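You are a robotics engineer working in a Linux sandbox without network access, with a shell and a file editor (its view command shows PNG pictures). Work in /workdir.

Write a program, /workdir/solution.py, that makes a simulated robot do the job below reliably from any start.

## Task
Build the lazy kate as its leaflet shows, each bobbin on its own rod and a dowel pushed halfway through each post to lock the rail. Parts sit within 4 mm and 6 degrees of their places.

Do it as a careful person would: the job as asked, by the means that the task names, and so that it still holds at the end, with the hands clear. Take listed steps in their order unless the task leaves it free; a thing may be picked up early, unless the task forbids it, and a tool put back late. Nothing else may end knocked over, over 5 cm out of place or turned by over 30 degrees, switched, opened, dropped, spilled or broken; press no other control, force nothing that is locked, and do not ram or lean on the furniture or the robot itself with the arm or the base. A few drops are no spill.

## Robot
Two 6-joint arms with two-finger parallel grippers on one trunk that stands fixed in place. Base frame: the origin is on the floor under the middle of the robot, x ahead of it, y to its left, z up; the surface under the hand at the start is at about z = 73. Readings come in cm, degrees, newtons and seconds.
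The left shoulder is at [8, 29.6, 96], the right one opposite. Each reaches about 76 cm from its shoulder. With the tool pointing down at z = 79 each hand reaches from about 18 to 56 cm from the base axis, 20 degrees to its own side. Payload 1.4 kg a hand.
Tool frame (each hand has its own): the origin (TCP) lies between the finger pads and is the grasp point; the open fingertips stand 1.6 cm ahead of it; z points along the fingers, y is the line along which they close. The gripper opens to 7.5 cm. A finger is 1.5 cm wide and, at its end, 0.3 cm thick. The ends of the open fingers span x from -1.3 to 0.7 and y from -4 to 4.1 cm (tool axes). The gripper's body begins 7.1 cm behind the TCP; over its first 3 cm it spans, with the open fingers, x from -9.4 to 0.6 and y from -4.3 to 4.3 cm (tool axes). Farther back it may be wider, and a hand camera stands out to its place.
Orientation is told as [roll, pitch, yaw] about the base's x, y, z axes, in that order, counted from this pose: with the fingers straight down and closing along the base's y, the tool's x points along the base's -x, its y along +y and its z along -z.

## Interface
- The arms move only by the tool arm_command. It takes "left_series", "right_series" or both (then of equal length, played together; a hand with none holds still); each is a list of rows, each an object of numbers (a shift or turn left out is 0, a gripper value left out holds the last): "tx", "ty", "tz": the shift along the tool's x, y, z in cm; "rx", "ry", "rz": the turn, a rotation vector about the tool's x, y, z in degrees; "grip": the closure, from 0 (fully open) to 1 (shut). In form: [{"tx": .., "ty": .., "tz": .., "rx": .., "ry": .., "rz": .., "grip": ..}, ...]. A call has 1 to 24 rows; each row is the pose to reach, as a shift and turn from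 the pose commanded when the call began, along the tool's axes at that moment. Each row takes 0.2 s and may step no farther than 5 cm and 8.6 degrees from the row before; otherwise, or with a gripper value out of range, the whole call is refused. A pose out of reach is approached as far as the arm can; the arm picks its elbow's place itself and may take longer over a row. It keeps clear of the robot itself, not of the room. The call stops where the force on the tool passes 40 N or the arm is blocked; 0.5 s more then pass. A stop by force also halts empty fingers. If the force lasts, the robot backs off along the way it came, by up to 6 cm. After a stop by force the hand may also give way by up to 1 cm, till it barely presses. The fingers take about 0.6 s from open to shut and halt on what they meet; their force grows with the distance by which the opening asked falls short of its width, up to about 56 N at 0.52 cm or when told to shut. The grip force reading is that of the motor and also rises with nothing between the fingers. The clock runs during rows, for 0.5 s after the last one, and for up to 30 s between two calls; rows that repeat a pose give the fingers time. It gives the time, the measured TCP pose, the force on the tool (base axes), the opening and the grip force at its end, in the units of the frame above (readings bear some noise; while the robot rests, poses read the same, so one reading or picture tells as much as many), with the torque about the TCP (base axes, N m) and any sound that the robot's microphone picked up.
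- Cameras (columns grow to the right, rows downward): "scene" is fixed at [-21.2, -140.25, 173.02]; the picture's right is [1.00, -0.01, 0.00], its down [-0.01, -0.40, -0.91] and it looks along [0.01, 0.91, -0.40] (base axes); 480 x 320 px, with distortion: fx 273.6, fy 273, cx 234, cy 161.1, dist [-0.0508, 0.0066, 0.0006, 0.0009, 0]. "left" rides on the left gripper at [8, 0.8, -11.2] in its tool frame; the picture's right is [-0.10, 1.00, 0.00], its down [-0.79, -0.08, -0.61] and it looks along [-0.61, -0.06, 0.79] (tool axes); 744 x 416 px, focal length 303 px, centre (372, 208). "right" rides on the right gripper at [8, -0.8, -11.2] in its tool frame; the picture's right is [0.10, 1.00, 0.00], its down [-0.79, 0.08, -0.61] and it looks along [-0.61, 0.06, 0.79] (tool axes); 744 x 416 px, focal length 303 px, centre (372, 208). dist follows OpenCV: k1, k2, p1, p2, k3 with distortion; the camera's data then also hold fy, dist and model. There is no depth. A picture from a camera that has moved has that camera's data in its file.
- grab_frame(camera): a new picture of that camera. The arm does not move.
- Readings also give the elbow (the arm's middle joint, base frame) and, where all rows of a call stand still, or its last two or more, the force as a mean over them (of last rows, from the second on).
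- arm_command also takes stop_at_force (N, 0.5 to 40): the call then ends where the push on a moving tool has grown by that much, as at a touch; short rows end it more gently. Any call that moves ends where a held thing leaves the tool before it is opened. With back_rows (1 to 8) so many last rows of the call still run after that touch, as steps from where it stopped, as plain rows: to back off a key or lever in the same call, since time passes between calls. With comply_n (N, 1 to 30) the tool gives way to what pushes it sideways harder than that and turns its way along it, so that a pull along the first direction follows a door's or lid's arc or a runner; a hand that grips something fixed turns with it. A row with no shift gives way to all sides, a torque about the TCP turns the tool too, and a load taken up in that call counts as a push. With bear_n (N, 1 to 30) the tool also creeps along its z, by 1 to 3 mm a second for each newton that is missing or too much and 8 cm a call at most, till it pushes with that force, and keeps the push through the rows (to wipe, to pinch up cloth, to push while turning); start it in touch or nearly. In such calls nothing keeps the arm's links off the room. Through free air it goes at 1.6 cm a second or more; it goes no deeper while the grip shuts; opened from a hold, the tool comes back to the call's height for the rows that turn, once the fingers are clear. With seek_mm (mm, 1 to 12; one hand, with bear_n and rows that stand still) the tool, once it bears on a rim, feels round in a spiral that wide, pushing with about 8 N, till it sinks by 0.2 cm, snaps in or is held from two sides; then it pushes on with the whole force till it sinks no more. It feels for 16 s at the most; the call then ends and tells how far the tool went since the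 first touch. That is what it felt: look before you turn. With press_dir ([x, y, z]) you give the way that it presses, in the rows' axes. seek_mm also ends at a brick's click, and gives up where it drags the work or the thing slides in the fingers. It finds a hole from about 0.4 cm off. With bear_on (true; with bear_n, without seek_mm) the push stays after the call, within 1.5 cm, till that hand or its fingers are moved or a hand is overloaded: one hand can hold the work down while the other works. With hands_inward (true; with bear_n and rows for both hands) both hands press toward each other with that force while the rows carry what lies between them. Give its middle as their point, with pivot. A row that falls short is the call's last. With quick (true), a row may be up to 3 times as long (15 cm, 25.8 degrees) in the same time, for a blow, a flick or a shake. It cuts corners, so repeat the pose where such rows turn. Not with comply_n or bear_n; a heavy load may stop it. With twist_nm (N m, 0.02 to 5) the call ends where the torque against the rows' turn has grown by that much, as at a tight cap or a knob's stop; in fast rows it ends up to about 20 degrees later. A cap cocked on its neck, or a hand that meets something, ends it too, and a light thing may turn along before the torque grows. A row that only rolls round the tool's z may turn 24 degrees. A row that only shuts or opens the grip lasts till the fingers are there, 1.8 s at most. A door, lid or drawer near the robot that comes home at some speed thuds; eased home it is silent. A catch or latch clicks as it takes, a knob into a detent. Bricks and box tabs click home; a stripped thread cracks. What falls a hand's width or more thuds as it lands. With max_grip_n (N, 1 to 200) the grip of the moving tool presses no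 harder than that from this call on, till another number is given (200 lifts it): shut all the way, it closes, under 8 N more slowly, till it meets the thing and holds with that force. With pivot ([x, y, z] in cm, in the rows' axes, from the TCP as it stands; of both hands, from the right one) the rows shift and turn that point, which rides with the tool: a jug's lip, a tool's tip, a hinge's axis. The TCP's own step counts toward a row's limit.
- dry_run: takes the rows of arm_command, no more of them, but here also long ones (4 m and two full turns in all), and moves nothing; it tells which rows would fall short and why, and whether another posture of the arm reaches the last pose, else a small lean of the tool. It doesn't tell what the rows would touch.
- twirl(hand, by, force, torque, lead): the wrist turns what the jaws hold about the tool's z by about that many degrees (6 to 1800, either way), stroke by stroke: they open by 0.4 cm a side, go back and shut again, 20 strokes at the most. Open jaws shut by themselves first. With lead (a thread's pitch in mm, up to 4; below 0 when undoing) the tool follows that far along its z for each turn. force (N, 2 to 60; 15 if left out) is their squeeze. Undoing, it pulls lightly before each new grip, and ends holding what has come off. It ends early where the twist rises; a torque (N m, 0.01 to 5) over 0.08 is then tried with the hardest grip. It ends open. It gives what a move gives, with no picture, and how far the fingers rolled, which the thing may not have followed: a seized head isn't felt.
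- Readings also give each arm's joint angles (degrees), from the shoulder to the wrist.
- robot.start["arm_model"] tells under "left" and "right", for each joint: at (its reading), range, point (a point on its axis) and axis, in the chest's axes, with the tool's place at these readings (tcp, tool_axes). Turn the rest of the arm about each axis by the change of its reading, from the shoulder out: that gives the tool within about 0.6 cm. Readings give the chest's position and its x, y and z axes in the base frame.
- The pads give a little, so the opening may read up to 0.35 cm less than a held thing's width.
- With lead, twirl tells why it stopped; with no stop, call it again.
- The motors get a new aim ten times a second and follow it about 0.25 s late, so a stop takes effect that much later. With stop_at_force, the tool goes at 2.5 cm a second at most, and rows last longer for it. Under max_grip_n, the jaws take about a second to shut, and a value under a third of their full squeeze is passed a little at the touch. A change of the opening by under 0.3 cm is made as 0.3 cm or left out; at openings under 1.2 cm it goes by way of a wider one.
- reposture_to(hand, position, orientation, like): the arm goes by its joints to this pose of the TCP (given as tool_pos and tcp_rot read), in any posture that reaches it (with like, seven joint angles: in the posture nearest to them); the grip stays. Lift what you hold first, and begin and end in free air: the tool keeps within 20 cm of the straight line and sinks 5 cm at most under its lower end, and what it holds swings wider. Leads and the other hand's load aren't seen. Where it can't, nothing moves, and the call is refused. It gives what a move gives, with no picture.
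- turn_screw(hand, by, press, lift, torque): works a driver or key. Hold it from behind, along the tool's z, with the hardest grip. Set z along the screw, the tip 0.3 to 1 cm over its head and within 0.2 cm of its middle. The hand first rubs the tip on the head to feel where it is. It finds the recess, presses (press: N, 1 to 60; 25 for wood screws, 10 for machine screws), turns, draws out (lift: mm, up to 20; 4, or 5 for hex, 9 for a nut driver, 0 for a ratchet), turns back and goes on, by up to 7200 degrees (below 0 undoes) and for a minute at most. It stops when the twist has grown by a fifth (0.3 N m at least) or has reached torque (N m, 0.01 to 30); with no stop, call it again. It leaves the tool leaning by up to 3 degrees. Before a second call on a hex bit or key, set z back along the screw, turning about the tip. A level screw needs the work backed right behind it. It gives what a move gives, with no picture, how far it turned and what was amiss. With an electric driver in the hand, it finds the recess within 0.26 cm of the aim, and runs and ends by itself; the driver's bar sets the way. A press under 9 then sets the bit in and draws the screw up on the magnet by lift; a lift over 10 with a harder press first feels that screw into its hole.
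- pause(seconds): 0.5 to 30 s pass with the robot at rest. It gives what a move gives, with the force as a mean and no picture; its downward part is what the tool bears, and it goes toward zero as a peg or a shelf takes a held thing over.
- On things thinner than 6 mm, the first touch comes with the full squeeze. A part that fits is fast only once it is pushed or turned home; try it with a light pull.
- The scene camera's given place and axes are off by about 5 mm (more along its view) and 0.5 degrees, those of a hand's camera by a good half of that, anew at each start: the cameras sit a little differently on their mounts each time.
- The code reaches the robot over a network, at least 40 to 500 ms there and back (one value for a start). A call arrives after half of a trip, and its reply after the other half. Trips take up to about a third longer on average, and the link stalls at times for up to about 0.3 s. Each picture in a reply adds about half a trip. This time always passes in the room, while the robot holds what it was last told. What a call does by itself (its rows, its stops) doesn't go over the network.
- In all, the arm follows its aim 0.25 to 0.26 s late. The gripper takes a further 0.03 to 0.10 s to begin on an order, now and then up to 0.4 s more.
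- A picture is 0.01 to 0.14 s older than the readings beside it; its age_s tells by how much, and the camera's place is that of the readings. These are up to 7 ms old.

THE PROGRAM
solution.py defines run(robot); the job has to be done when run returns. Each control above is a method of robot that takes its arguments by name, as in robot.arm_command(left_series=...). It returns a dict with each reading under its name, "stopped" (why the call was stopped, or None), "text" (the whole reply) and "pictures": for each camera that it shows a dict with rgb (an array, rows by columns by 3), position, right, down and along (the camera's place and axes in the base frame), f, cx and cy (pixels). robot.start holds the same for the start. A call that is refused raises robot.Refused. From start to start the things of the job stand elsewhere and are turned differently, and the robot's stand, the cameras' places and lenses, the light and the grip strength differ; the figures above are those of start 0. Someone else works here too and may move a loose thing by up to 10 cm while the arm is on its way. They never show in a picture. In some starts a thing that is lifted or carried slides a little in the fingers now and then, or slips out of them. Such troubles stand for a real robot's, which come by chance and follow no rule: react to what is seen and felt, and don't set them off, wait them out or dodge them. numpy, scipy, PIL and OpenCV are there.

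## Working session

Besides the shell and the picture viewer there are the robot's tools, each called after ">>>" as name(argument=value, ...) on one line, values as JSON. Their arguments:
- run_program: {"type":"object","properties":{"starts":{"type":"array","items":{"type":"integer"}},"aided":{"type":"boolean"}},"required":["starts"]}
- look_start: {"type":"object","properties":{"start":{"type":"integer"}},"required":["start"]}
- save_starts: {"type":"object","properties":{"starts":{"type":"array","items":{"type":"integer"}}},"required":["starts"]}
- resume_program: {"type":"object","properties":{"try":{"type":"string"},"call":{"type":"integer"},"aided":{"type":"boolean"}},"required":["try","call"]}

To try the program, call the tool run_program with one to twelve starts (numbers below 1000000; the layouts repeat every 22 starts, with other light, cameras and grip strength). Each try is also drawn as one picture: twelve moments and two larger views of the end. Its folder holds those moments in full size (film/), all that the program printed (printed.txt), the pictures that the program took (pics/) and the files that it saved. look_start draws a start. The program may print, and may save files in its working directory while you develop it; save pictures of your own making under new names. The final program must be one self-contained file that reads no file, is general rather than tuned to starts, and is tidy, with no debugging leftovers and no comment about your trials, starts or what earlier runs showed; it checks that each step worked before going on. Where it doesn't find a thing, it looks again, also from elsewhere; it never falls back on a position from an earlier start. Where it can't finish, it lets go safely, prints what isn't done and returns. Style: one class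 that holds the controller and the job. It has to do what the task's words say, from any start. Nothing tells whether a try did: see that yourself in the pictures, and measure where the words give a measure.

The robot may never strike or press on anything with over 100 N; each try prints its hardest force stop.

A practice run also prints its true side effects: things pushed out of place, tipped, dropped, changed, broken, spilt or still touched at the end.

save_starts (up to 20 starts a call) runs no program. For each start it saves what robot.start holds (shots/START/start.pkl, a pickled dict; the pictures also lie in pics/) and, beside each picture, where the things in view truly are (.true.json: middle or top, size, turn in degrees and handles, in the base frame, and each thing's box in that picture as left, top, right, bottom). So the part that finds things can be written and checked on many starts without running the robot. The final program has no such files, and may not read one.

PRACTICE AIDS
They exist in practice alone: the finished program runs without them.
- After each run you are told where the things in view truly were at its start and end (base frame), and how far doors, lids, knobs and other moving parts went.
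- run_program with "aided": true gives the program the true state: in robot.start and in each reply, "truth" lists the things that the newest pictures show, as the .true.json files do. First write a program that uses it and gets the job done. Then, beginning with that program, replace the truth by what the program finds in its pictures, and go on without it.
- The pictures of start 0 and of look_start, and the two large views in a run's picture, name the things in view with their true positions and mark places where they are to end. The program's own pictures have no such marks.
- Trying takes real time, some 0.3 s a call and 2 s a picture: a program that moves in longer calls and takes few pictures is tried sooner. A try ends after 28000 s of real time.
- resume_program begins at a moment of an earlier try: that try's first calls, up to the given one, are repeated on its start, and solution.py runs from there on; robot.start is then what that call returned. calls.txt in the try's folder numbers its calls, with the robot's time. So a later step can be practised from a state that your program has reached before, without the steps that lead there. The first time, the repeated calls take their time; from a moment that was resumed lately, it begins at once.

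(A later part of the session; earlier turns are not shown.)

```bash
cd /workdir && cat src/c_vision.py src/e_errors.py
```

```text
# ---------------------------------------------------------------- pictures

def tone(rgb):
    """Log brightness and two log colour ratios: their differences do not depend on light or colour cast."""
    red, green, blue = np.moveaxis(np.log(np.asarray(rgb, np.float32) + 12), -1, 0)
    return np.stack([(red + green + blue) / 6, red - green, (red + green) / 2 - blue], -1)


TONES = {name: tone(rgb) for name, rgb in COLOURS.items()}


def make_view(picture):
    """A camera's picture with its lens and its pose (x right, y down, z along)."""
    rgb = np.asarray(picture['rgb'], np.float32)
    axes = Rotation.from_matrix(np.array([picture['right'], picture['down'], picture['along']]).T).as_matrix()
    return SimpleNamespace(rgb=rgb, tone=tone(cv2.GaussianBlur(rgb, (0, 0), 0.7)), focal=picture['f'],
                           centre=np.array([picture['cx'], picture['cy']]) - 0.5,
                           frame=pose(picture['position'], axes), hidden=np.zeros(rgb.shape[:2], bool))


def project(view, points):
    """Pixels and depths of points."""
    local = (points - view.frame[:3, 3]) @ view.frame[:3, :3]
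    return local[..., :2] / np.maximum(local[..., 2:], 0.1) * view.focal + view.centre, local[..., 2]


def rays_of(view, pixels):
    flat = (np.asarray(pixels, float) - view.centre) / view.focal
    return unit(np.concatenate([flat, np.ones_like(flat[..., :1])], -1)) @ view.frame[:3, :3].T


def in_sight(view, pixels, margin=3):
    """Which pixels lie in the picture and not behind the fingers."""
    height, width = view.hidden.shape
    inside = np.all((pixels > margin) & (pixels < (width - 1 - margin, height - 1 - margin)), -1)
    spots = np.where(inside[..., None], pixels + 0.5, 0).astype(int)
    return inside & ~view.hidden[spots[..., 1], spots[..., 0]]


def cast(bodies, origin, rays):
    """For each ray: the distance to the first solid, that solid's tone, and its label."""
    reach = np.full(len(rays), 1e3)
    tones = np.tile(TONES['room'], (len(rays), 1))
    owner = np.full(len(rays), -1)
    for index, thing in enumerate(bodies):
        for label, solid in enumerate(thing.solids, 100 * index):
            if solid.colour == 'hole':
                continue
            frame = thing.frame @ solid.frame
            offset = frame[:3, 3] - origin
            near = np.flatnonzero(offset @ offset - (rays @ offset) ** 2 < solid.half @ solid.half)
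            if not len(near):
                continue
            start, way = -offset @ frame[:3, :3], rays[near] @ frame[:3, :3] + 1e-9
            low, high = (-solid.half - start) / way, (solid.half - start) / way
            enter, leave = np.minimum(low, high), np.maximum(low, high)
            if solid.kind == 'cylinder':
                a, b = (way[:, :2] ** 2).sum(1), way[:, :2] @ start[:2]
                square = b * b - a * (start[:2] @ start[:2] - solid.half[0] ** 2)
                root = np.sign(square) * np.sqrt(np.abs(square))
                enter[:, :2], leave[:, :2] = ((-b - root) / a)[:, None], ((-b + root) / a)[:, None]
            enter, leave = enter.max(1), leave.min(1)
            hit = (enter < leave) & (enter > 0) & (enter < reach[near])
            reach[near[hit]], tones[near[hit]], owner[near[hit]] = enter[hit], TONES[solid.colour], label
    return reach, tones, owner


def solid_outline(solid, eye, spacing):
    """Points on a solid's edges as seen from eye, with tangents, outward ways and kinds, in its own frame.

    Kinds: 0 a silhouette, 1 a crease between two faces in view, 2 a hole's mouth.
    """
    half, bevel, found = solid.half, solid.bevel, []

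    def add(points, tangents, outward, kind):
        found.append(np.column_stack([points, np.broadcast_to(tangents, points.shape),
                                      np.broadcast_to(outward, points.shape), np.broadcast_to(kind, len(points))]))

    def along(axis, least=2):
        length = max(half[axis] - bevel - 0.6 * spacing, 0.4 * half[axis])
        return np.linspace(-length, length, int(np.clip(2 * length / spacing, least, 70)))[:, None] * np.eye(3)[axis]

    def ring(least):
        count = 2 * int(np.clip(np.pi * half[0] / spacing, least, 30))
        angles = (np.arange(count) + 0.5) * 2 * np.pi / count
        return np.column_stack([np.cos(angles), np.sin(angles), np.zeros(count)])

    if solid.kind == 'bore' and eye[2] > 0.2 * np.linalg.norm(eye):
        radial = ring(8)
        add(radial * half[0], cross(Z, radial), radial, 2)
    elif solid.kind == 'slot' and eye[2] > 0.2 * np.linalg.norm(eye):
        for axis in (0, 1):
            for side in (np.eye(3)[1 - axis], -np.eye(3)[1 - axis]):
                add(along(axis, 4) + side * half, np.eye(3)[axis], side, 2)
    elif solid.kind == 'block':
        for axis in range(3):
            for first in (np.eye(3)[axis - 1], -np.eye(3)[axis - 1]):
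                for second in (np.eye(3)[axis - 2], -np.eye(3)[axis - 2]):
                    corner = (first + second) * (half - bevel)
                    facing = int((eye - corner) @ first > bevel) + int((eye - corner) @ second > bevel)
                    if facing == 1 or (facing == 2 and not bevel):
                        side = unit(cross(np.eye(3)[axis], eye - corner))
                        side *= np.sign(side @ (first + second) + 1e-9)
                        add(along(axis) + corner + bevel * side, np.eye(3)[axis], side, facing - 1)
    elif solid.kind == 'cylinder':
        distance = np.linalg.norm(eye[:2])
        if distance > 1.05 * half[0]:
            toward, sine = np.r_[eye[:2], 0] / distance, half[0] / distance
            for sign in (-1, 1):
                side = sine * toward + sign * np.sqrt(1 - sine ** 2) * cross(Z, toward)
                add(along(2) + half[0] * side, Z, side, 0)
        radial = ring(6)
        for end in (Z, -Z):
            points = radial * (half[0] - bevel) + end * (half[2] - bevel)
            facing = (((eye - points) * radial).sum(1) > bevel).astype(int) + ((eye - points) @ end > bevel)
            side = unit(cross(cross(Z, radial), eye - points))
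            side *= np.sign((side * (radial + end)).sum(1, keepdims=True) + 1e-9)
            keep = (facing == 1) | ((facing == 2) & (bevel == 0))
            add((points + 0.8 * bevel * side)[keep], cross(Z, radial)[keep], side[keep], facing[keep] - 1)
    return np.vstack(found) if found else np.zeros((0, 10))


def outline(view, bodies, scene, spacing=4.0):
    """The edges of some bodies that a view should show within a scene, with the contrast expected across each."""
    eye, rows = view.frame[:3, 3], [np.zeros((0, 15))]
    for thing in bodies:
        index = next(k for k, other in enumerate(scene) if other is thing)
        for label, solid in enumerate(thing.solids, 100 * index):
            frame = thing.frame @ solid.frame
            local = (frame[:3, 3] - eye) @ view.frame[:3, :3]
            if not solid.edges or np.any(np.abs(local[:2]) > local[2] * np.array([1.3, 0.75]) + 1.7 * solid.half.max()):
                continue
            edge = solid_outline(solid, carry(inverse(frame), eye), spacing * np.linalg.norm(local) / view.focal)
            rows.append(np.column_stack([carry(frame, edge[:, :3]), edge[:, 3:6] @ frame[:3, :3].T,
                                         edge[:, 6:9] @ frame[:3, :3].T, edge[:, 9],
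                                         np.tile([*TONES[solid.colour], label, solid.bevel], (len(edge), 1))]))
    rows = np.vstack(rows)
    pixels, depth = project(view, rows[:, :3])
    keep = (depth > 2) & in_sight(view, pixels)
    rows, pixels = rows[keep], pixels[keep]
    points, kind = rows[:, :3], rows[:, 9].astype(int)
    tangent = unit(project(view, points + 0.01 * rows[:, 3:6])[0] - pixels)
    normal = tangent[:, ::-1] * (1, -1)
    normal *= np.sign(((project(view, points + 0.01 * rows[:, 6:9])[0] - pixels) * normal).sum(1, keepdims=True))
    count, distance = len(points), np.linalg.norm(points - eye, axis=1)
    beyond = pixels + (2 + 0.45 * rows[:, 14] * view.focal / distance)[:, None] * normal
    reach, tones, owner = cast(scene, eye, rays_of(view, np.vstack([pixels, beyond, pixels - 2 * normal])))
    reach = np.where(owner.reshape(3, count) == rows[:, 13], distance, reach.reshape(3, count))
    contrast = rows[:, 10:13] - tones[count:2 * count]
    contrast[kind == 2] = (-0.5, 0, 0)
    strength = np.linalg.norm(contrast, axis=1)
    keep = (reach[0] > distance - 0.45) & (reach.min(0) > distance - 1.0)
    keep &= (kind == 1) | (strength > 0.12)
    contrast[kind == 1] = (1, 0, 0)
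    return SimpleNamespace(points=points[keep], normal=normal[keep], kind=kind[keep], contrast=unit(contrast[keep]),
                           strength=np.where(kind == 1, 0.25, strength)[keep])


def sample(image, pixels):
    """The image at fractional pixels, given as rows by columns by 2."""
    return cv2.remap(image, pixels.astype(np.float32), None, cv2.INTER_LINEAR, borderMode=cv2.BORDER_REPLICATE)


def edge_scores(edges, steps):
    """How well steps in tone (edges by places by 3) match the contrast expected at each edge, from 0 to 1."""
    match = np.einsum('nsc,nc->ns', steps, edges.contrast)
    match = np.where(edges.kind[:, None] == 1, np.abs(match), np.maximum(match, 0))
    return match / (match + 0.25 * edges.strength[:, None] + 0.04)


def find_edges(view, edges, width):
    """Searches across each expected edge. Gives the pixel found and how sure it is."""
    pixels = project(view, edges.points)[0]
    offsets = np.arange(-width - 3, width + 3.1, 0.5)
    line = pixels[:, None] + offsets[:, None] * edges.normal[:, None]
    aside = edges.normal[:, None, ::-1] * (0.7, -0.7)
    tones = sample(view.tone, line)
    colours = (sample(view.rgb, line + aside) + sample(view.rgb, line - aside) + sample(view.rgb, line)) / 3
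    scores = edge_scores(edges, tones[:, 4:-8] - tones[:, 8:-4])
    peak = np.pad((scores[:, 1:-1] >= scores[:, :-2]) & (scores[:, 1:-1] > scores[:, 2:]), ((0, 0), (1, 1)))
    best = np.argmax(scores * peak * np.exp(-0.5 * (offsets[6:-6] / (1.3 * width)) ** 2), 1)
    rows = np.arange(len(best))
    window = colours[rows[:, None], best[:, None] + np.arange(1, 12)]
    step = window[:, :2].mean(1) - window[:, -2:].mean(1)
    slope = np.einsum('nsc,nc->ns', window[:, :-2] - window[:, 2:], step)
    slope = np.maximum(slope - 0.3 * slope.max(1, keepdims=True), 0) + 1e-6
    offset = offsets[best + 6] + slope @ np.linspace(-2, 2, 9) / slope.sum(1)
    found = pixels + offset[:, None] * edges.normal
    return found, (scores * peak)[rows, best] * in_sight(view, found)


def edge_slopes(view, edges, points, centre):
    """How far each edge moves across itself, in pixels, for each part of a twist of its body about a point."""
    local = (points - view.frame[:3, 3]) @ view.frame[:3, :3]
    inward = -(edges.normal * local[:, :2]).sum(1) / local[:, 2]
    slope = (np.column_stack([edges.normal, inward]) * view.focal / local[:, 2:]) @ view.frame[:3, :3].T
    return np.hstack([slope, np.radians(cross(points - centre, slope))])


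def thinned(edges, count):
    pick = np.linspace(0, len(edges.points) - 1, min(len(edges.points), count)).astype(int)
    return SimpleNamespace(**{name: values[pick] for name, values in vars(edges).items()})


def edge_support(view, edges, spots, stride):
    """How well a view supports each of many placings of some edges (edges by placings by 2)."""
    across = stride * edges.normal[:, None]
    scores = edge_scores(edges, sample(view.tone, spots - across) - sample(view.tone, spots + across))
    return np.where(edges.kind == 1, 0.3, 1.0) @ np.where(in_sight(view, spots), scores, 0.3)


def best_shift(view, edges, width):
    """The shift in pixels, up to a width, at which the expected edges match the picture best."""
    edges, stride = thinned(edges, 260), 1.5 if width < 12 else 2.5
    steps = np.arange(-(width // stride), width // stride + 1) * stride
    shifts = np.stack(np.meshgrid(steps, steps), -1).reshape(-1, 2)
    support = edge_support(view, edges, project(view, edges.points)[0][:, None] + shifts, stride)
    return shifts[np.argmax(support / len(edges.points) - 0.035 * ((shifts / width) ** 2).sum(1))]


def fit_twist(sightings, centre, offset, spread, width):
    """The twist about a point that lays edges onto what views show, held to a prior.

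    sightings: pairs of a view and edges. The prior puts the twist at -offset, with the covariance spread.
    Gives the twist, its covariance and, for each sighting, which edges were found where they should be.
    """
    found = [find_edges(view, edges, width) for view, edges in sightings]
    prior = np.linalg.inv(spread)
    twist, agree, information = np.zeros(6), [], prior
    for scale in np.geomspace(max(0.7 * width, 1.0), max(0.2 * width, 0.7), 5):
        information, pull, agree = prior.copy(), -prior @ (twist + offset), []
        motion = twisted(np.eye(4), twist, centre)
        for (view, edges), (pixels, sure) in zip(sightings, found):
            points = carry(motion, edges.points)
            miss = ((pixels - project(view, points)[0]) * edges.normal).sum(1)
            weight = np.clip((sure - 0.2) / 0.35, 0, 1) * np.array([1.0, 0.3, 1.5])[edges.kind]
            weight = weight / (1 + (miss / scale) ** 2) ** 2 / scale ** 2
            slopes = edge_slopes(view, edges, points, centre)
            information += slopes.T @ (slopes * weight[:, None])
            pull += slopes.T @ (weight * miss)
            agree.append((np.abs(miss) < 1.2) & (sure > 0.3))
        twist = twist + np.linalg.solve(information, pull)
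    return twist, np.linalg.inv(information), agree


def spread_of(shift, angle):
    """Covariance of a twist from its deviations."""
    return np.diag(np.r_[np.broadcast_to(shift, 3), np.broadcast_to(angle, 3)] ** 2.0)


def wobble(lever, shift, angle):
    """Covariance of the twist about a point when a body moves and turns about a pivot; lever leads from it there."""
    transfer = np.eye(6)
    transfer[:3, 3:] = np.radians(cross(np.eye(3), np.asarray(lever, float))).T
    return transfer @ spread_of(shift, angle) @ transfer.T


def share_found(sightings, agree):
    """The share of outline points that were found, creases left out, and how many were looked for."""
    flags = np.concatenate([ok[edges.kind != 1] for (_, edges), ok in zip(sightings, agree)] + [np.zeros(0, bool)])
    return (flags.mean() if len(flags) else 0.0), len(flags)


def fit_camera(view, bodies, scene, spread, search):
    """Corrects a view's pose by the edges of bodies whose places are known. search is in pixels."""
    guess = view.frame
    result = SimpleNamespace(share=0.0, count=0, spread=spread)
    edges = outline(view, bodies, scene)
    if len(edges.points) < 20:
        return result
    right, down = best_shift(view, edges, search) / view.focal
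    view.frame = view.frame @ pose(axes=turn(np.degrees([down, -right, 0]) * 0.85))
    for width in [w for w in (14, 9) if w < search] + [6, 4, 2.5, 2]:
        edges = outline(view, bodies, scene)
        if len(edges.points) < 20:
            break
        centre = view.frame[:3, 3]
        twist, result.spread, agree = fit_twist([(view, edges)], centre, -twist_between(guess, view.frame, centre),
                                                spread, width)
        view.frame = inverse(twisted(np.eye(4), twist, centre)) @ view.frame
        result.share, result.count = share_found([(view, edges)], agree)
    return result


def fit_body(views, thing, scene, frame, guess, spread):
    """Fits a body's pose to its edges in some views, beginning at a frame. spread, about its middle, holds it to a guess."""
    moved = body(thing.name, thing.solids, frame)
    scene = without(scene, [thing]) + [moved]
    result = SimpleNamespace(share=0.0, count=0, spread=spread, frame=frame)
    for width in (7, 4.5, 3, 2, 2):
        sightings = [(view, outline(view, [moved], scene, 3.0)) for view in views]
        sightings = [(view, edges) for view, edges in sightings if len(edges.points) > 3]
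        if not sightings:
            break
        centre = carry(moved.frame, thing.middle)
        offset = twist_between(guess, moved.frame, carry(guess, thing.middle))
        twist, result.spread, agree = fit_twist(sightings, centre, offset, spread, width)
        result.frame = moved.frame = twisted(moved.frame, twist, centre)
        result.share, result.count = share_found(sightings, agree)
    return result


def scan_body(views, thing, scene, centre, spread):
    """Tries many twists about a point, drawn from a spread. Gives the body's pose after the best, if it is clearly better."""
    scene = without(scene, [thing]) + [thing]
    sightings = [(view, thinned(outline(view, [thing], scene, 3.0), 130)) for view in views]
    sightings = [(view, edges) for view, edges in sightings if len(edges.points) > 3]
    if not sightings:
        return None
    random, best = np.random.default_rng(0), np.zeros(6)
    for scale, stride, count in ((1.5, 2.5, 4000), (0.3, 1.5, 600)):
        twists = best + random.multivariate_normal(np.zeros(6), spread, count) * random.uniform(0, scale, (count, 1))
        twists[:2] = np.zeros(6), best
        turns, total = Rotation.from_rotvec(twists[:, 3:], degrees=True).as_matrix(), 0
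        for view, edges in sightings:
            points = (turns @ (edges.points - centre).T).transpose(2, 0, 1) + centre + twists[:, :3]
            total = total + edge_support(view, edges, project(view, points)[0], stride)
        winner = np.argmax(total)
        best = twists[winner]
    return twisted(thing.frame, best, centre) if total[winner] > 1.06 * total[0] + 1 else None


# ---------------------------------------------------------------- where an arm truly is

# An arm's errors, six numbers each: its foot's pose, joint offsets, flex, backlash, passing joint errors,
# the tool's pose on the wrist, and the pose of the held part in the fingers.
FOOT, JOINT_TERMS, PASSING, BEND, HOLD = slice(0, 6), slice(6, 30), slice(24, 30), slice(30, 36), slice(36, 42)
ERROR_SPREAD = np.array([[3, 3, 2, 1.2, 1.2, 3], [2.5] * 6, [0.01, 0.15, 0.2, 0.5, 0.5, 0.3], [0.1] * 6,
                         [0.08, 0.08, 0.1, 0.15, 0.15, 0.15], [0.25, 0.25, 0.25, 0.4, 0.4, 0.4], [0.01] * 6]).ravel()
USUAL_TERMS = np.array([[0] * 6, [0, 0.12, 0.15, 0.6, 0.6, 0], [-0.1] * 6, [0] * 6], float)
PICTURE_NOISE = spread_of(0.02, 0.05)


def read_pose(reply, side):
    axes = Rotation.from_euler('xyz', reply[side + '_tcp_rot'], degrees=True).as_matrix()
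    return pose(reply[side + '_tool_pos'], axes @ TOOL_DOWN)


def make_arm(start, side):
    linkage = make_linkage(start['arm_model'][side], np.array(start['chest position']))
    read = read_pose(start, side)
    camera = inverse(read) @ make_view(start['pictures'][side]).frame
    arm = SimpleNamespace(side=side, linkage=linkage, read=read, read_joints=backward(linkage, read),
                          read_camera=camera, camera=camera, gap=start[side + '_finger_gap'], sense=np.zeros(6),
                          foot=np.eye(4), terms=USUAL_TERMS.copy(), bend=np.eye(4), hold=np.eye(4), part=None,
                          width=0.0, home=None,
                          spread=np.diag(ERROR_SPREAD ** 2))
    locate(arm)
    return arm


def error_factors(arm, joints):
    """What each of the joint terms is multiplied by in a posture."""
    return np.array([np.ones(6), sag_torques(*forward(arm.linkage, joints)[1:]), arm.sense, np.ones(6)])


def locate(arm):
    """Works out the true joints and tool pose from the readings, and carries the held part along."""
    arm.joints = arm.read_joints + (arm.terms * error_factors(arm, arm.read_joints)).sum(0)
    arm.tool = tool_at(arm, arm.joints)
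    if arm.part:
        arm.part.frame = arm.tool @ arm.hold


def tool_at(arm, joints):
    return arm.foot @ forward(arm.linkage, joints)[0] @ arm.bend


def joints_for(arm, tools):
    return backward(arm.linkage, inverse(arm.foot) @ tools @ inverse(arm.bend))


def reading_for(arm, joints):
    """The pose that the tool would read in a true posture."""
    guess = joints - arm.joints + arm.read_joints
    return forward(arm.linkage, joints - (arm.terms * error_factors(arm, guess)).sum(0))[0]


def follow(arm, read):
    """Takes in a new reading. The farther the arm went, the less is left of its passing errors."""
    joints = backward(arm.linkage, read)
    step = joints - arm.read_joints
    arm.read, arm.read_joints, arm.sense = read, joints, np.clip(arm.sense + step / 0.2, -1, 1)
    keep = np.ones(len(ERROR_SPREAD))
    keep[PASSING] = np.exp(-np.abs(step).sum() / 60 - np.minimum(np.abs(step), 1) / 8)
    arm.terms[3] *= keep[PASSING]
    arm.spread = arm.spread * np.outer(keep, keep) + np.diag((1 - keep ** 2) * ERROR_SPREAD ** 2)
    locate(arm)


def error_slopes(arm, centre, of_arm=1.0, of_hold=0.0):
    """The twist about a point that each error gives the tool (of_arm) and a part within the fingers (of_hold)."""
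    def screws(points, axes):
        return np.hstack([np.radians(cross(axes, centre - points)), axes]).T

    def free(frame):
        return np.hstack([np.vstack([frame[:3, :3], np.zeros((3, 3))]), screws(frame[:3, 3], frame[:3, :3].T)])

    points, axes = forward(arm.linkage, arm.joints)[1:]
    joints = screws(carry(arm.foot, points), axes @ arm.foot[:3, :3].T)
    own = np.hstack([free(np.eye(4)), *[joints * factor for factor in error_factors(arm, arm.read_joints)],
                     free(arm.tool)])
    return np.hstack([of_arm * own, of_hold * free(arm.tool)])


def absorb(arm, slopes, twist, prior, posterior, trust=0.15):
    """Kalman update of an arm's errors by a fit that went from a prior to a posterior spread and found a twist."""
    seen = trust * (np.linalg.inv(posterior) - np.linalg.inv(prior))
    soften = np.linalg.inv(np.eye(6) + seen @ PICTURE_NOISE)
    seen, pull = soften @ seen, trust * soften @ np.linalg.solve(posterior, twist)
    gain = arm.spread @ slopes.T @ np.linalg.inv(np.eye(6) + seen @ slopes @ arm.spread @ slopes.T)
    step = gain @ pull
    spread = arm.spread - gain @ seen @ slopes @ arm.spread
    arm.spread = (spread + spread.T) / 2
    arm.terms += step[JOINT_TERMS].reshape(4, 6)
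    arm.foot = twisted(arm.foot, step[FOOT], np.zeros(3))
    arm.bend = arm.bend @ twisted(np.eye(4), step[BEND], np.zeros(3))
    arm.hold = twisted(arm.hold, step[HOLD], np.zeros(3))
    locate(arm)


def hold_spread(shift, angle):
    """How a part may move between the pads, which nearly fix it in three ways of the six."""
    return spread_of((shift, 0.04, shift), (1.0, angle, 1.0))


def set_hold(arm, frame, shift, angle):
    """Takes the held part to lie at a pose, give or take a shift and an angle."""
    arm.hold, arm.part.frame = inverse(arm.tool) @ frame, frame
    arm.spread[HOLD], arm.spread[:, HOLD] = 0, 0
    arm.spread[HOLD, HOLD] = hold_spread(shift, angle)


def grips_width(arm, width):
    """Whether the fingers' gap fits a thing of that width."""
    return width - 0.5 < arm.gap < width + 0.35


def load_balls(arm):
    """Balls that fill the held part, in the tool's frame. None for an empty hand."""
    return place_balls(arm.hold, shape_balls(arm.part.solids)) if arm.part else None


def arm_balls(arm, joints, gap, load=None):
    """Balls that cover an arm, and a load, in each of some true postures."""
    tools, points, _ = forward(arm.linkage, joints)
    tools = arm.foot @ tools @ arm.bend
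    groups = [place_balls(tools, hand_balls(gap)), link_balls(carry(arm.foot, points))]
    return np.concatenate(groups if load is None else groups + [place_balls(tools, load)], -2)


def own_balls(arm):
    return arm_balls(arm, arm.joints, arm.gap, load_balls(arm))
```

```bash
cd /workdir && cat src/e_parts.py
```

```text
# ---------------------------------------------------------------- the loose parts

def corners_of(solid):
    """Points whose hull is a solid."""
    angles = np.radians(np.arange(0, 360, 22.5))
    ring = np.column_stack([np.cos(angles), np.sin(angles)]) if solid.kind == 'cylinder' else [(1, 1), (1, -1), (-1, -1), (-1, 1)]
    return carry(solid.frame, np.array([(x, y, z) for x, y in ring for z in (-1, 1)]) * solid.half)


def grips_at(spots, depths, tilts, sides):
    """Grips as (tool pose in the part's frame, width, merit).

    spots: (y, z, merit); depths: (how far the spot lies ahead of the TCP, merit);
    tilts of the tool from the part's z: (degrees, merit); sides: (heading, width).
    """
    return [(pose((0, y, z), tool_axes(tilt, heading)) @ pose((0, 0, -ahead)), width, bonus + firmness + liking)
            for y, z, bonus in spots for ahead, firmness in depths for tilt, liking in tilts for heading, width in sides]


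def pushes_at(z, tilts):
    """Like grips, but the fingers are shut and the back of one of them lies against the part's end."""
    return [(pose((0, 0, z), tool_axes(tilt, 0, 90 * side)) @ pose((0.3, 0.49 * side, -0.6)), 0.0, liking)
            for tilt, liking in tilts for side in (-1, 1)]


def grip_table(grips):
    poses, widths, merits = map(np.array, zip(*grips))
    return SimpleNamespace(poses=poses, widths=widths, merits=merits)


def traits(solids, grips, ups, depth, turns=24, flips=False, force=200, lift=3.0, drops=(0.0,), lean=1.0, pushes=None):
    """What sets one kind of part apart.

    ups: which of its axes may point up when it lies loose; depth: how far it slides from its host's mouth to its seat;
    turns, flips: it looks the same after so many turns about its z, and end for end; force: the grip it is held with;
    lift: what clears its stand; drops: how far short of its seat the hand may let go; lean: its play when seated;
    pushes: how it is moved on from there, if it does not fall home.
    """
    size = np.ptp(np.vstack([corners_of(solid) for solid in solids]), axis=0)
    length = size[2]
    twins = [pose(axes=turn((0, 0, 360 * k / turns))) for k in range(turns)]
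    twins += [twin @ pose((0, 0, length), FLIP) for twin in twins if flips]
    grips = [grip for grip in grips if clearance(place_balls(grip[0], HAND_BALLS), [body('', solids)]) > 0.4]
    return dict(solids=solids, colour=max(solids, key=lambda solid: solid.half.prod()).colour, length=length,
                span=size.max(), middle=length / 2 * Z, twins=np.array(twins), round=turns > 2, ups=ups, depth=depth,
                force=force, lift=lift, drops=drops, lean=lean, grips=grip_table(grips), pushes=pushes and grip_table(pushes))


UPRIGHT = [(30, 0), (40, 0), (50, 0), (60, -0.3), (70, -0.8), (80, -1.5)]
KINDS = {
    'post': traits(POST, grips_at([(0, 9, 0), (0, 10.5, 0), (0, 12, -0.3)], [(0, 0), (0.8, -1)], UPRIGHT,
                                  [(0, 2.8), (90, 2.4)]), [X, Y], 1.8, turns=2),
    'rod': traits(ROD, grips_at([(0, 7, 0.3), (0, 8.5, 0), (0, 10, -0.3)], [(0, 0), (1.4, -2)], UPRIGHT, [(0, 0.8)]),
                  [X], 1.9, flips=True, lift=4.2, lean=2.0),
    'washer': traits(WASHER, grips_at([(0, 0.25, 0)], [(1.0, 0), (1.5, -1.5)],
                                      [(0, -1), (15, 0), (25, 0), (35, 0), (45, 0), (55, -1)], [(0, 4.1)]),
                     [Z], 13.1, flips=True, force=20, drops=(3, 4, 5, 6, 7, 8.5)),
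    'rail': traits(RAIL, grips_at([(y, 0.6, -abs(y) / 4) for y in (-7, -3.5, 0, 3.5, 7)], [(1.0, 0), (1.3, -0.5)],
                                  [(tilt, 0) for tilt in (0, 15, 30, 45)], [(90, 3.0)]),
                   [Z, *unit(np.array([Z + 0.27 * X, Z - 0.27 * X]))], 3.4, turns=2, flips=True),
    'dowel': traits(DOWEL, grips_at([(0, 3.6, 0), (0, 4.6, -0.5)], [(0.9, 0), (1.4, -1.5)],
                                    [(-tilt, 0) for tilt in (45, 55, 65, 75, 90)], [(0, 0.7)]),
                    [X], 3.9, flips=True, drops=(2.1,), lean=2.5,
                    pushes=pushes_at(6.4, [(90, -0.2), (80, 0), (70, -0.3), (60, -1)])),
    'guide': traits(GUIDE, grips_at([(0, 4.5, 0), (0, 5.5, 0)], [(0, 0), (1.2, -1.5)], [(15, 0)] + UPRIGHT,
                                    [(0, 1.8), (90, 1.4)]), [X, Y], 1.5, turns=2),
    'peg': traits(PEG, grips_at([(0, 3.7, 0)], [(0.3, 0), (0.9, -1)], [(0, 0), (15, 0)] + UPRIGHT + [(100, -2), (120, -2),
                                                                                                  (150, -2)], [(0, 2.2)]),
                  [Z, X, -Z], 1.6),
    **{f'{colour} bobbin': traits(bobbin_shape(colour),
                                  grips_at([(0, 9.75, 0)], [(0, 0), (0.9, -1.5)], [(tilt, 0) for tilt in range(25, 86, 10)],
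                                           [(0, 5.5)])
                                  + grips_at([(0, 5, -2)], [(0, 0)], [(tilt, 0) for tilt in (90, 105, 120, 135)], [(0, 4.8)]),
                                  [Z, X], 12.6, flips=True, force=40, drops=(0.1, 0.5, 1.0, 2.0))
       for colour in ('red', 'yellow', 'blue')},
}
IN_STAND = spread_of((0.15, 0.15, 0.03), (0.7, 0.7, 2))
IN_FENCE = spread_of((0.1, 0.1, 0.01), (0.05, 0.05, 0.4))
LYING = spread_of((1, 1, 0.2), (2, 2, 10))
SHIFTED = spread_of((0.5, 0.5, 0.1), (1, 1, 3))


def make_part(name, stand, seat, hosts, loose=False):
    """A part with the pose that it should start in, the one that it must end in, and what it is joined to there.

    frame and doubt tell where it was last seen; rest and spread where it can be, given what it rests on.
    A loose part has no sure place and has to be found first. failures lists the grips that did not work.
    """
    return SimpleNamespace(name=name, frame=stand, rest=stand, spread=IN_STAND, doubt=IN_STAND, seat=seat, hosts=hosts,
                           loose=loose, found=not loose, seated=False, failures=[], **KINDS[name])


def list_steps(base):
    """The leaflet's steps, each as its parts in the order in which they are easiest to reach."""
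    def row(y, z):
        return pose((ROW_X, y, z))

    rod_places = (-ROD_Y, 0, ROD_Y)
    posts = [make_part('post', pose((*stand, 0.2)), row(y, 0.6), [base]) for stand, y in zip(POST_STANDS, (-POST_Y, POST_Y))]
    rods = [make_part('rod', pose((*stand, 0)), row(y, 0.5), [base]) for stand, y in zip(ROD_STANDS, rod_places)]
    washers = [make_part('washer', pose((*stand, 0.8)), row(y, BASE_TOP), [rod])
               for stand, y, rod in zip(WASHER_STANDS, rod_places, rods)]
    bobbins = [make_part(f'{colour} bobbin', pose((5, -30, 0)), row(rod_places[k], 2.9), [rods[k]], loose=True)
               for colour, k in (('yellow', 1), ('blue', 0), ('red', 2))]
    rail = make_part('rail', pose((*RAIL_STAND, 0.8)), row(0, 13.6), posts, loose=True)
    dowels = [make_part('dowel', pose((x + 3.2, y, 1.53), turn((0, -90, 0))),
                        post.seat @ pose((3.2, 0, CROSS_HOLE), turn((0, -90, 0))), [post])
              for (x, y), post in zip(DOWEL_STANDS, posts)]
    peg = make_part('peg', pose((*PEG_STAND, 0)), pose((*PEG_HOLE, 0.8)), [base], loose=True)
    guide = make_part('guide', pose((*GUIDE_STAND, 0.2)), pose((*GUIDE_HOLE, 0.9)), [base])
    return [posts, rods, washers, bobbins, [rail], dowels, [peg, guide]]


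def meeting_points(part, height):
    """Where a part's foot, that far short of its seat, meets each of its hosts if they stand as drawn."""
    places = np.array([host.seat[:3, 3] for host in part.hosts])
    return carry(part.seat, height * Z) + places - places.mean(0)


def mouth_doubt(part):
    """How unsure it is where a part's hosts stand, across its way in."""
    doubts = []
    for host, mouth in zip(part.hosts, meeting_points(part, part.depth)):
        lever = mouth - carry(host.frame, host.middle)
        slopes = part.seat[:3, :2].T @ np.hstack([np.eye(3), np.radians(cross(np.eye(3), lever)).T])
        doubts.append(np.sqrt(np.linalg.eigvalsh(slopes @ host.doubt @ slopes.T).max()))
    return max(doubts)


def aim_for(part, height):
    """The pose of a part that far short of its seat, shifted and turned along with its hosts."""
    drawn = meeting_points(part, height)
    actual = np.array([carry(host.frame @ inverse(host.seat), point) for host, point in zip(part.hosts, drawn)])
    skew = np.degrees(cross(unit(drawn[-1] - drawn[0]), unit(actual[-1] - actual[0])))
    return pose(actual.mean(0), turn(skew * Z) @ part.seat[:3, :3])


def misfit(part):
    """How far a part is short of its seat, how far beside its way there, and by what angle it is askew."""
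    height = carry(inverse(aim_for(part, 0)) @ part.frame, part.middle)[2] - part.middle[2]
    aim = aim_for(part, np.clip(height, 0, part.depth))
    offset = carry(inverse(aim) @ part.frame, part.middle) - part.middle
    relative = (inverse(aim) @ part.frame @ part.twins)[:, :3, :3]
    cosine = relative[:, 2, 2] if part.round else (np.trace(relative, axis1=1, axis2=2) - 1) / 2
    return SimpleNamespace(height=np.clip(height, 0, part.depth) + offset[2], aside=np.hypot(*offset[:2]),
                           angle=np.degrees(np.arccos(np.clip(cosine.max(), -1, 1))))


def is_entered(part):
    off = misfit(part)
    return -3 < off.height < part.depth - 0.45 and off.aside < 1.2 and off.angle < 15


def is_home(part):
    off = misfit(part)
    return abs(off.height) < 0.27 and off.aside < 0.3 + 0.03 * part.length and off.angle < 5.5


def nearest_twin(part, frame, target):
    """The number of the twin that turns a pose of a part most nearly into another."""
    return np.argmax(np.trace((inverse(target) @ frame @ part.twins)[:, :3, :3], axis1=1, axis2=2))


def host_lean(part):
    return max(angle_between(host.frame[:3, 2], Z) for host in part.hosts)


def settle(part):
    """From now on a part is taken to rest on its seat, with the lean that its fit allows."""
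    frame = part.frame @ part.twins[nearest_twin(part, part.frame, part.seat)]
    part.frame, part.rest = shifted(frame, (0, 0, carry(part.seat - frame, part.middle)[2])), part.seat
    part.spread = wobble(part.seat[:3, :3] @ (part.middle - Z), (0.06, 0.06, 0.01), (part.lean, part.lean, 1.0))
    part.seated = True


def pinched(tool, frame, grip):
    """The pose of a part, meant to be held by a grip, once the closing fingers have centred it."""
    hold = inverse(tool) @ frame
    off = twist_between(inverse(grip), hold, np.zeros(3))
    return tool @ twisted(inverse(grip), off * (1, 0, 1, 0, 1, 0), np.zeros(3))


def verdict(part, fit):
    """Whether a fit shows a part to be there; None where too little of it is in view. Steel mirrors what is near it."""
    if fit.count < 16:
        return None
    return bool(fit.share > (0.35 if part.colour == 'steel' else 0.52))


def extremes(part):
    """Points at a part's middle and near its ends."""
    solid = max(part.solids, key=lambda solid: solid.half.prod())
    reach = np.array([0, solid.half[1], part.length / 2]) - 0.2
    return carry(part.frame, part.middle + np.array([(0, 0, 0), (0, 1, 1), (0, -1, 1), (0, 1, -1), (0, -1, -1)]) * reach)


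def shows(view, points, scene):
    """Which points a view shows from near enough, with nothing before them."""
    eye = view.frame[:3, 3]
    (pixels, depth), distance = project(view, points), np.linalg.norm(points - eye, axis=1)
    return in_sight(view, pixels, 6) & (depth > 0) & (distance < 52) & (cast(scene, eye, unit(points - eye))[0] > distance - 1)


def resting_poses(part, up, step):
    """The poses of a part that lies with one of its axes up on a level surface at z = 0, its middle over the origin."""
    corners = np.vstack([corners_of(solid) for solid in part.solids]) - part.middle
    axes = Rotation.align_vectors([Z], [up])[0].as_matrix()
    span = 1 if part.round and abs(up[2]) == 1 else 180 if up[2] or part.twins[-1, 2, 2] < 0 else 360
    return [pose((0, 0, -(corners @ up).min()), turn((0, 0, yaw)) @ axes) @ pose(-part.middle) for yaw in range(0, span, step)]


def level_under(place, bodies):
    """The height of the surface under a place."""
    return 30 - cast(bodies, np.array([place[0], place[1], 30.0]), -Z[None])[0][0]


def colour_gains(view, scene, colour):
    """For every second pixel, from -1 to 1: does it look more like a colour than like what the scene has there?"""
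    tones, hidden = view.tone[::2, ::2], view.hidden[::2, ::2]
    pixels = 2 * np.indices(hidden.shape)[::-1].reshape(2, -1).T
    expected = cast(scene, view.frame[:3, 3], rays_of(view, pixels))[1].reshape(tones.shape)
    on_mat, on_paper, in_room = (np.all(expected == TONES[name], -1) for name in ('mat', 'paper', 'room'))
    usable = ~hidden & ~on_paper & ~in_room
    if usable.sum() < 500:
        return np.zeros(hidden.shape, np.float32)
    tones = tones - np.median((tones - expected)[usable & on_mat if (usable & on_mat).sum() > 500 else usable], 0)
    unlike_scene, unlike_room, unlike_colour = (np.linalg.norm((tones - other) * (0.8, 1, 1), axis=-1)
                                                for other in (expected, TONES['room'], TONES[colour]))
    gains = np.clip((np.minimum(np.minimum(unlike_scene, unlike_room), 0.65) - unlike_colour) / 0.2, -1, 1)
    border = cv2.morphologyEx(expected, cv2.MORPH_GRADIENT, np.ones((3, 3))).max(-1) > 0
    return np.where(usable & ~border, gains, 0).astype(np.float32)


def match_silhouette(view, part, frame, gains, reach):
    """Slides a part's silhouette over the gains. Gives the best sum and the pixel where its middle then lies."""
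    eye = carry(inverse(frame), view.frame[:3, 3])
    solids = sorted((solid for solid in part.solids if solid.colour != 'hole'),
                    key=lambda solid: -np.linalg.norm(solid.frame[:3, 3] - eye))
    hulls = [np.clip(project(view, carry(frame, corners_of(solid)))[0] / 2, -150, 500) for solid in solids]
    low, high = np.floor(np.vstack(hulls).min(0)).astype(int), np.ceil(np.vstack(hulls).max(0)).astype(int)
    mask = np.zeros((high - low + 1)[::-1], np.float32)
    for solid, hull in zip(solids, hulls):
        cv2.fillConvexPoly(mask, cv2.convexHull(((hull - low) * 8).astype(np.int32)), float(solid.colour == part.colour),
                           shift=3)
    window = cv2.warpAffine(gains, np.column_stack([np.eye(2), reach - low]), tuple((high - low + 1 + 2 * reach).tolist()))
    sums = cv2.matchTemplate(window, mask, cv2.TM_CCORR)
    sums *= 1 - 0.05 * (((np.indices(sums.shape) - reach) / reach) ** 2).sum(0)
    _, best, _, shift = cv2.minMaxLoc(sums)
    return best, project(view, carry(frame, part.middle))[0] + 2 * (np.array(shift) - reach)


def guess_poses(view, part, scene, ground):
    """Resting poses of a part that would explain the patches of its colour in a view, the likeliest first."""
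    gains, eye = colour_gains(view, scene, part.colour), view.frame[:3, 3]

    def laid(resting, pixel):
        ray, middle, level = rays_of(view, pixel), carry(resting, part.middle), 0.0
        for _ in range(2):
            place = eye + ray * (level + middle[2] - eye[2]) / min(ray[2], -0.15)
            level = np.clip(level_under(place, ground), -0.9, BASE_TOP)
        return shifted(resting, (place[0], place[1], level))

    _, _, boxes, centres = cv2.connectedComponentsWithStats((gains > 0.3).astype(np.uint8))
    guesses = []
    for box, centre in sorted(zip(boxes[1:], 2 * centres[1:]), key=lambda blob: -blob[0][4])[:6]:
        slope = -rays_of(view, centre)[2]
        size = part.span * view.focal * slope / eye[2] / 2
        if box[4] < 12 or slope < 0.3 or not 0.1 * size < box[2:4].max() < 3 * size:
            continue
        for up in part.ups:
            rated = [(*match_silhouette(view, part, laid(resting, centre), gains, 6 + int(size / 2)), resting)
                     for resting in resting_poses(part, up, 10)]
            for _, pixel, resting in sorted(rated, key=lambda entry: -entry[0])[:2]:
                score, pixel = match_silhouette(view, part, laid(resting, pixel), gains, 5)
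                guesses.append((score, laid(resting, pixel)))
    return [frame for score, frame in sorted(guesses, key=lambda guess: -guess[0]) if score > 8]
```

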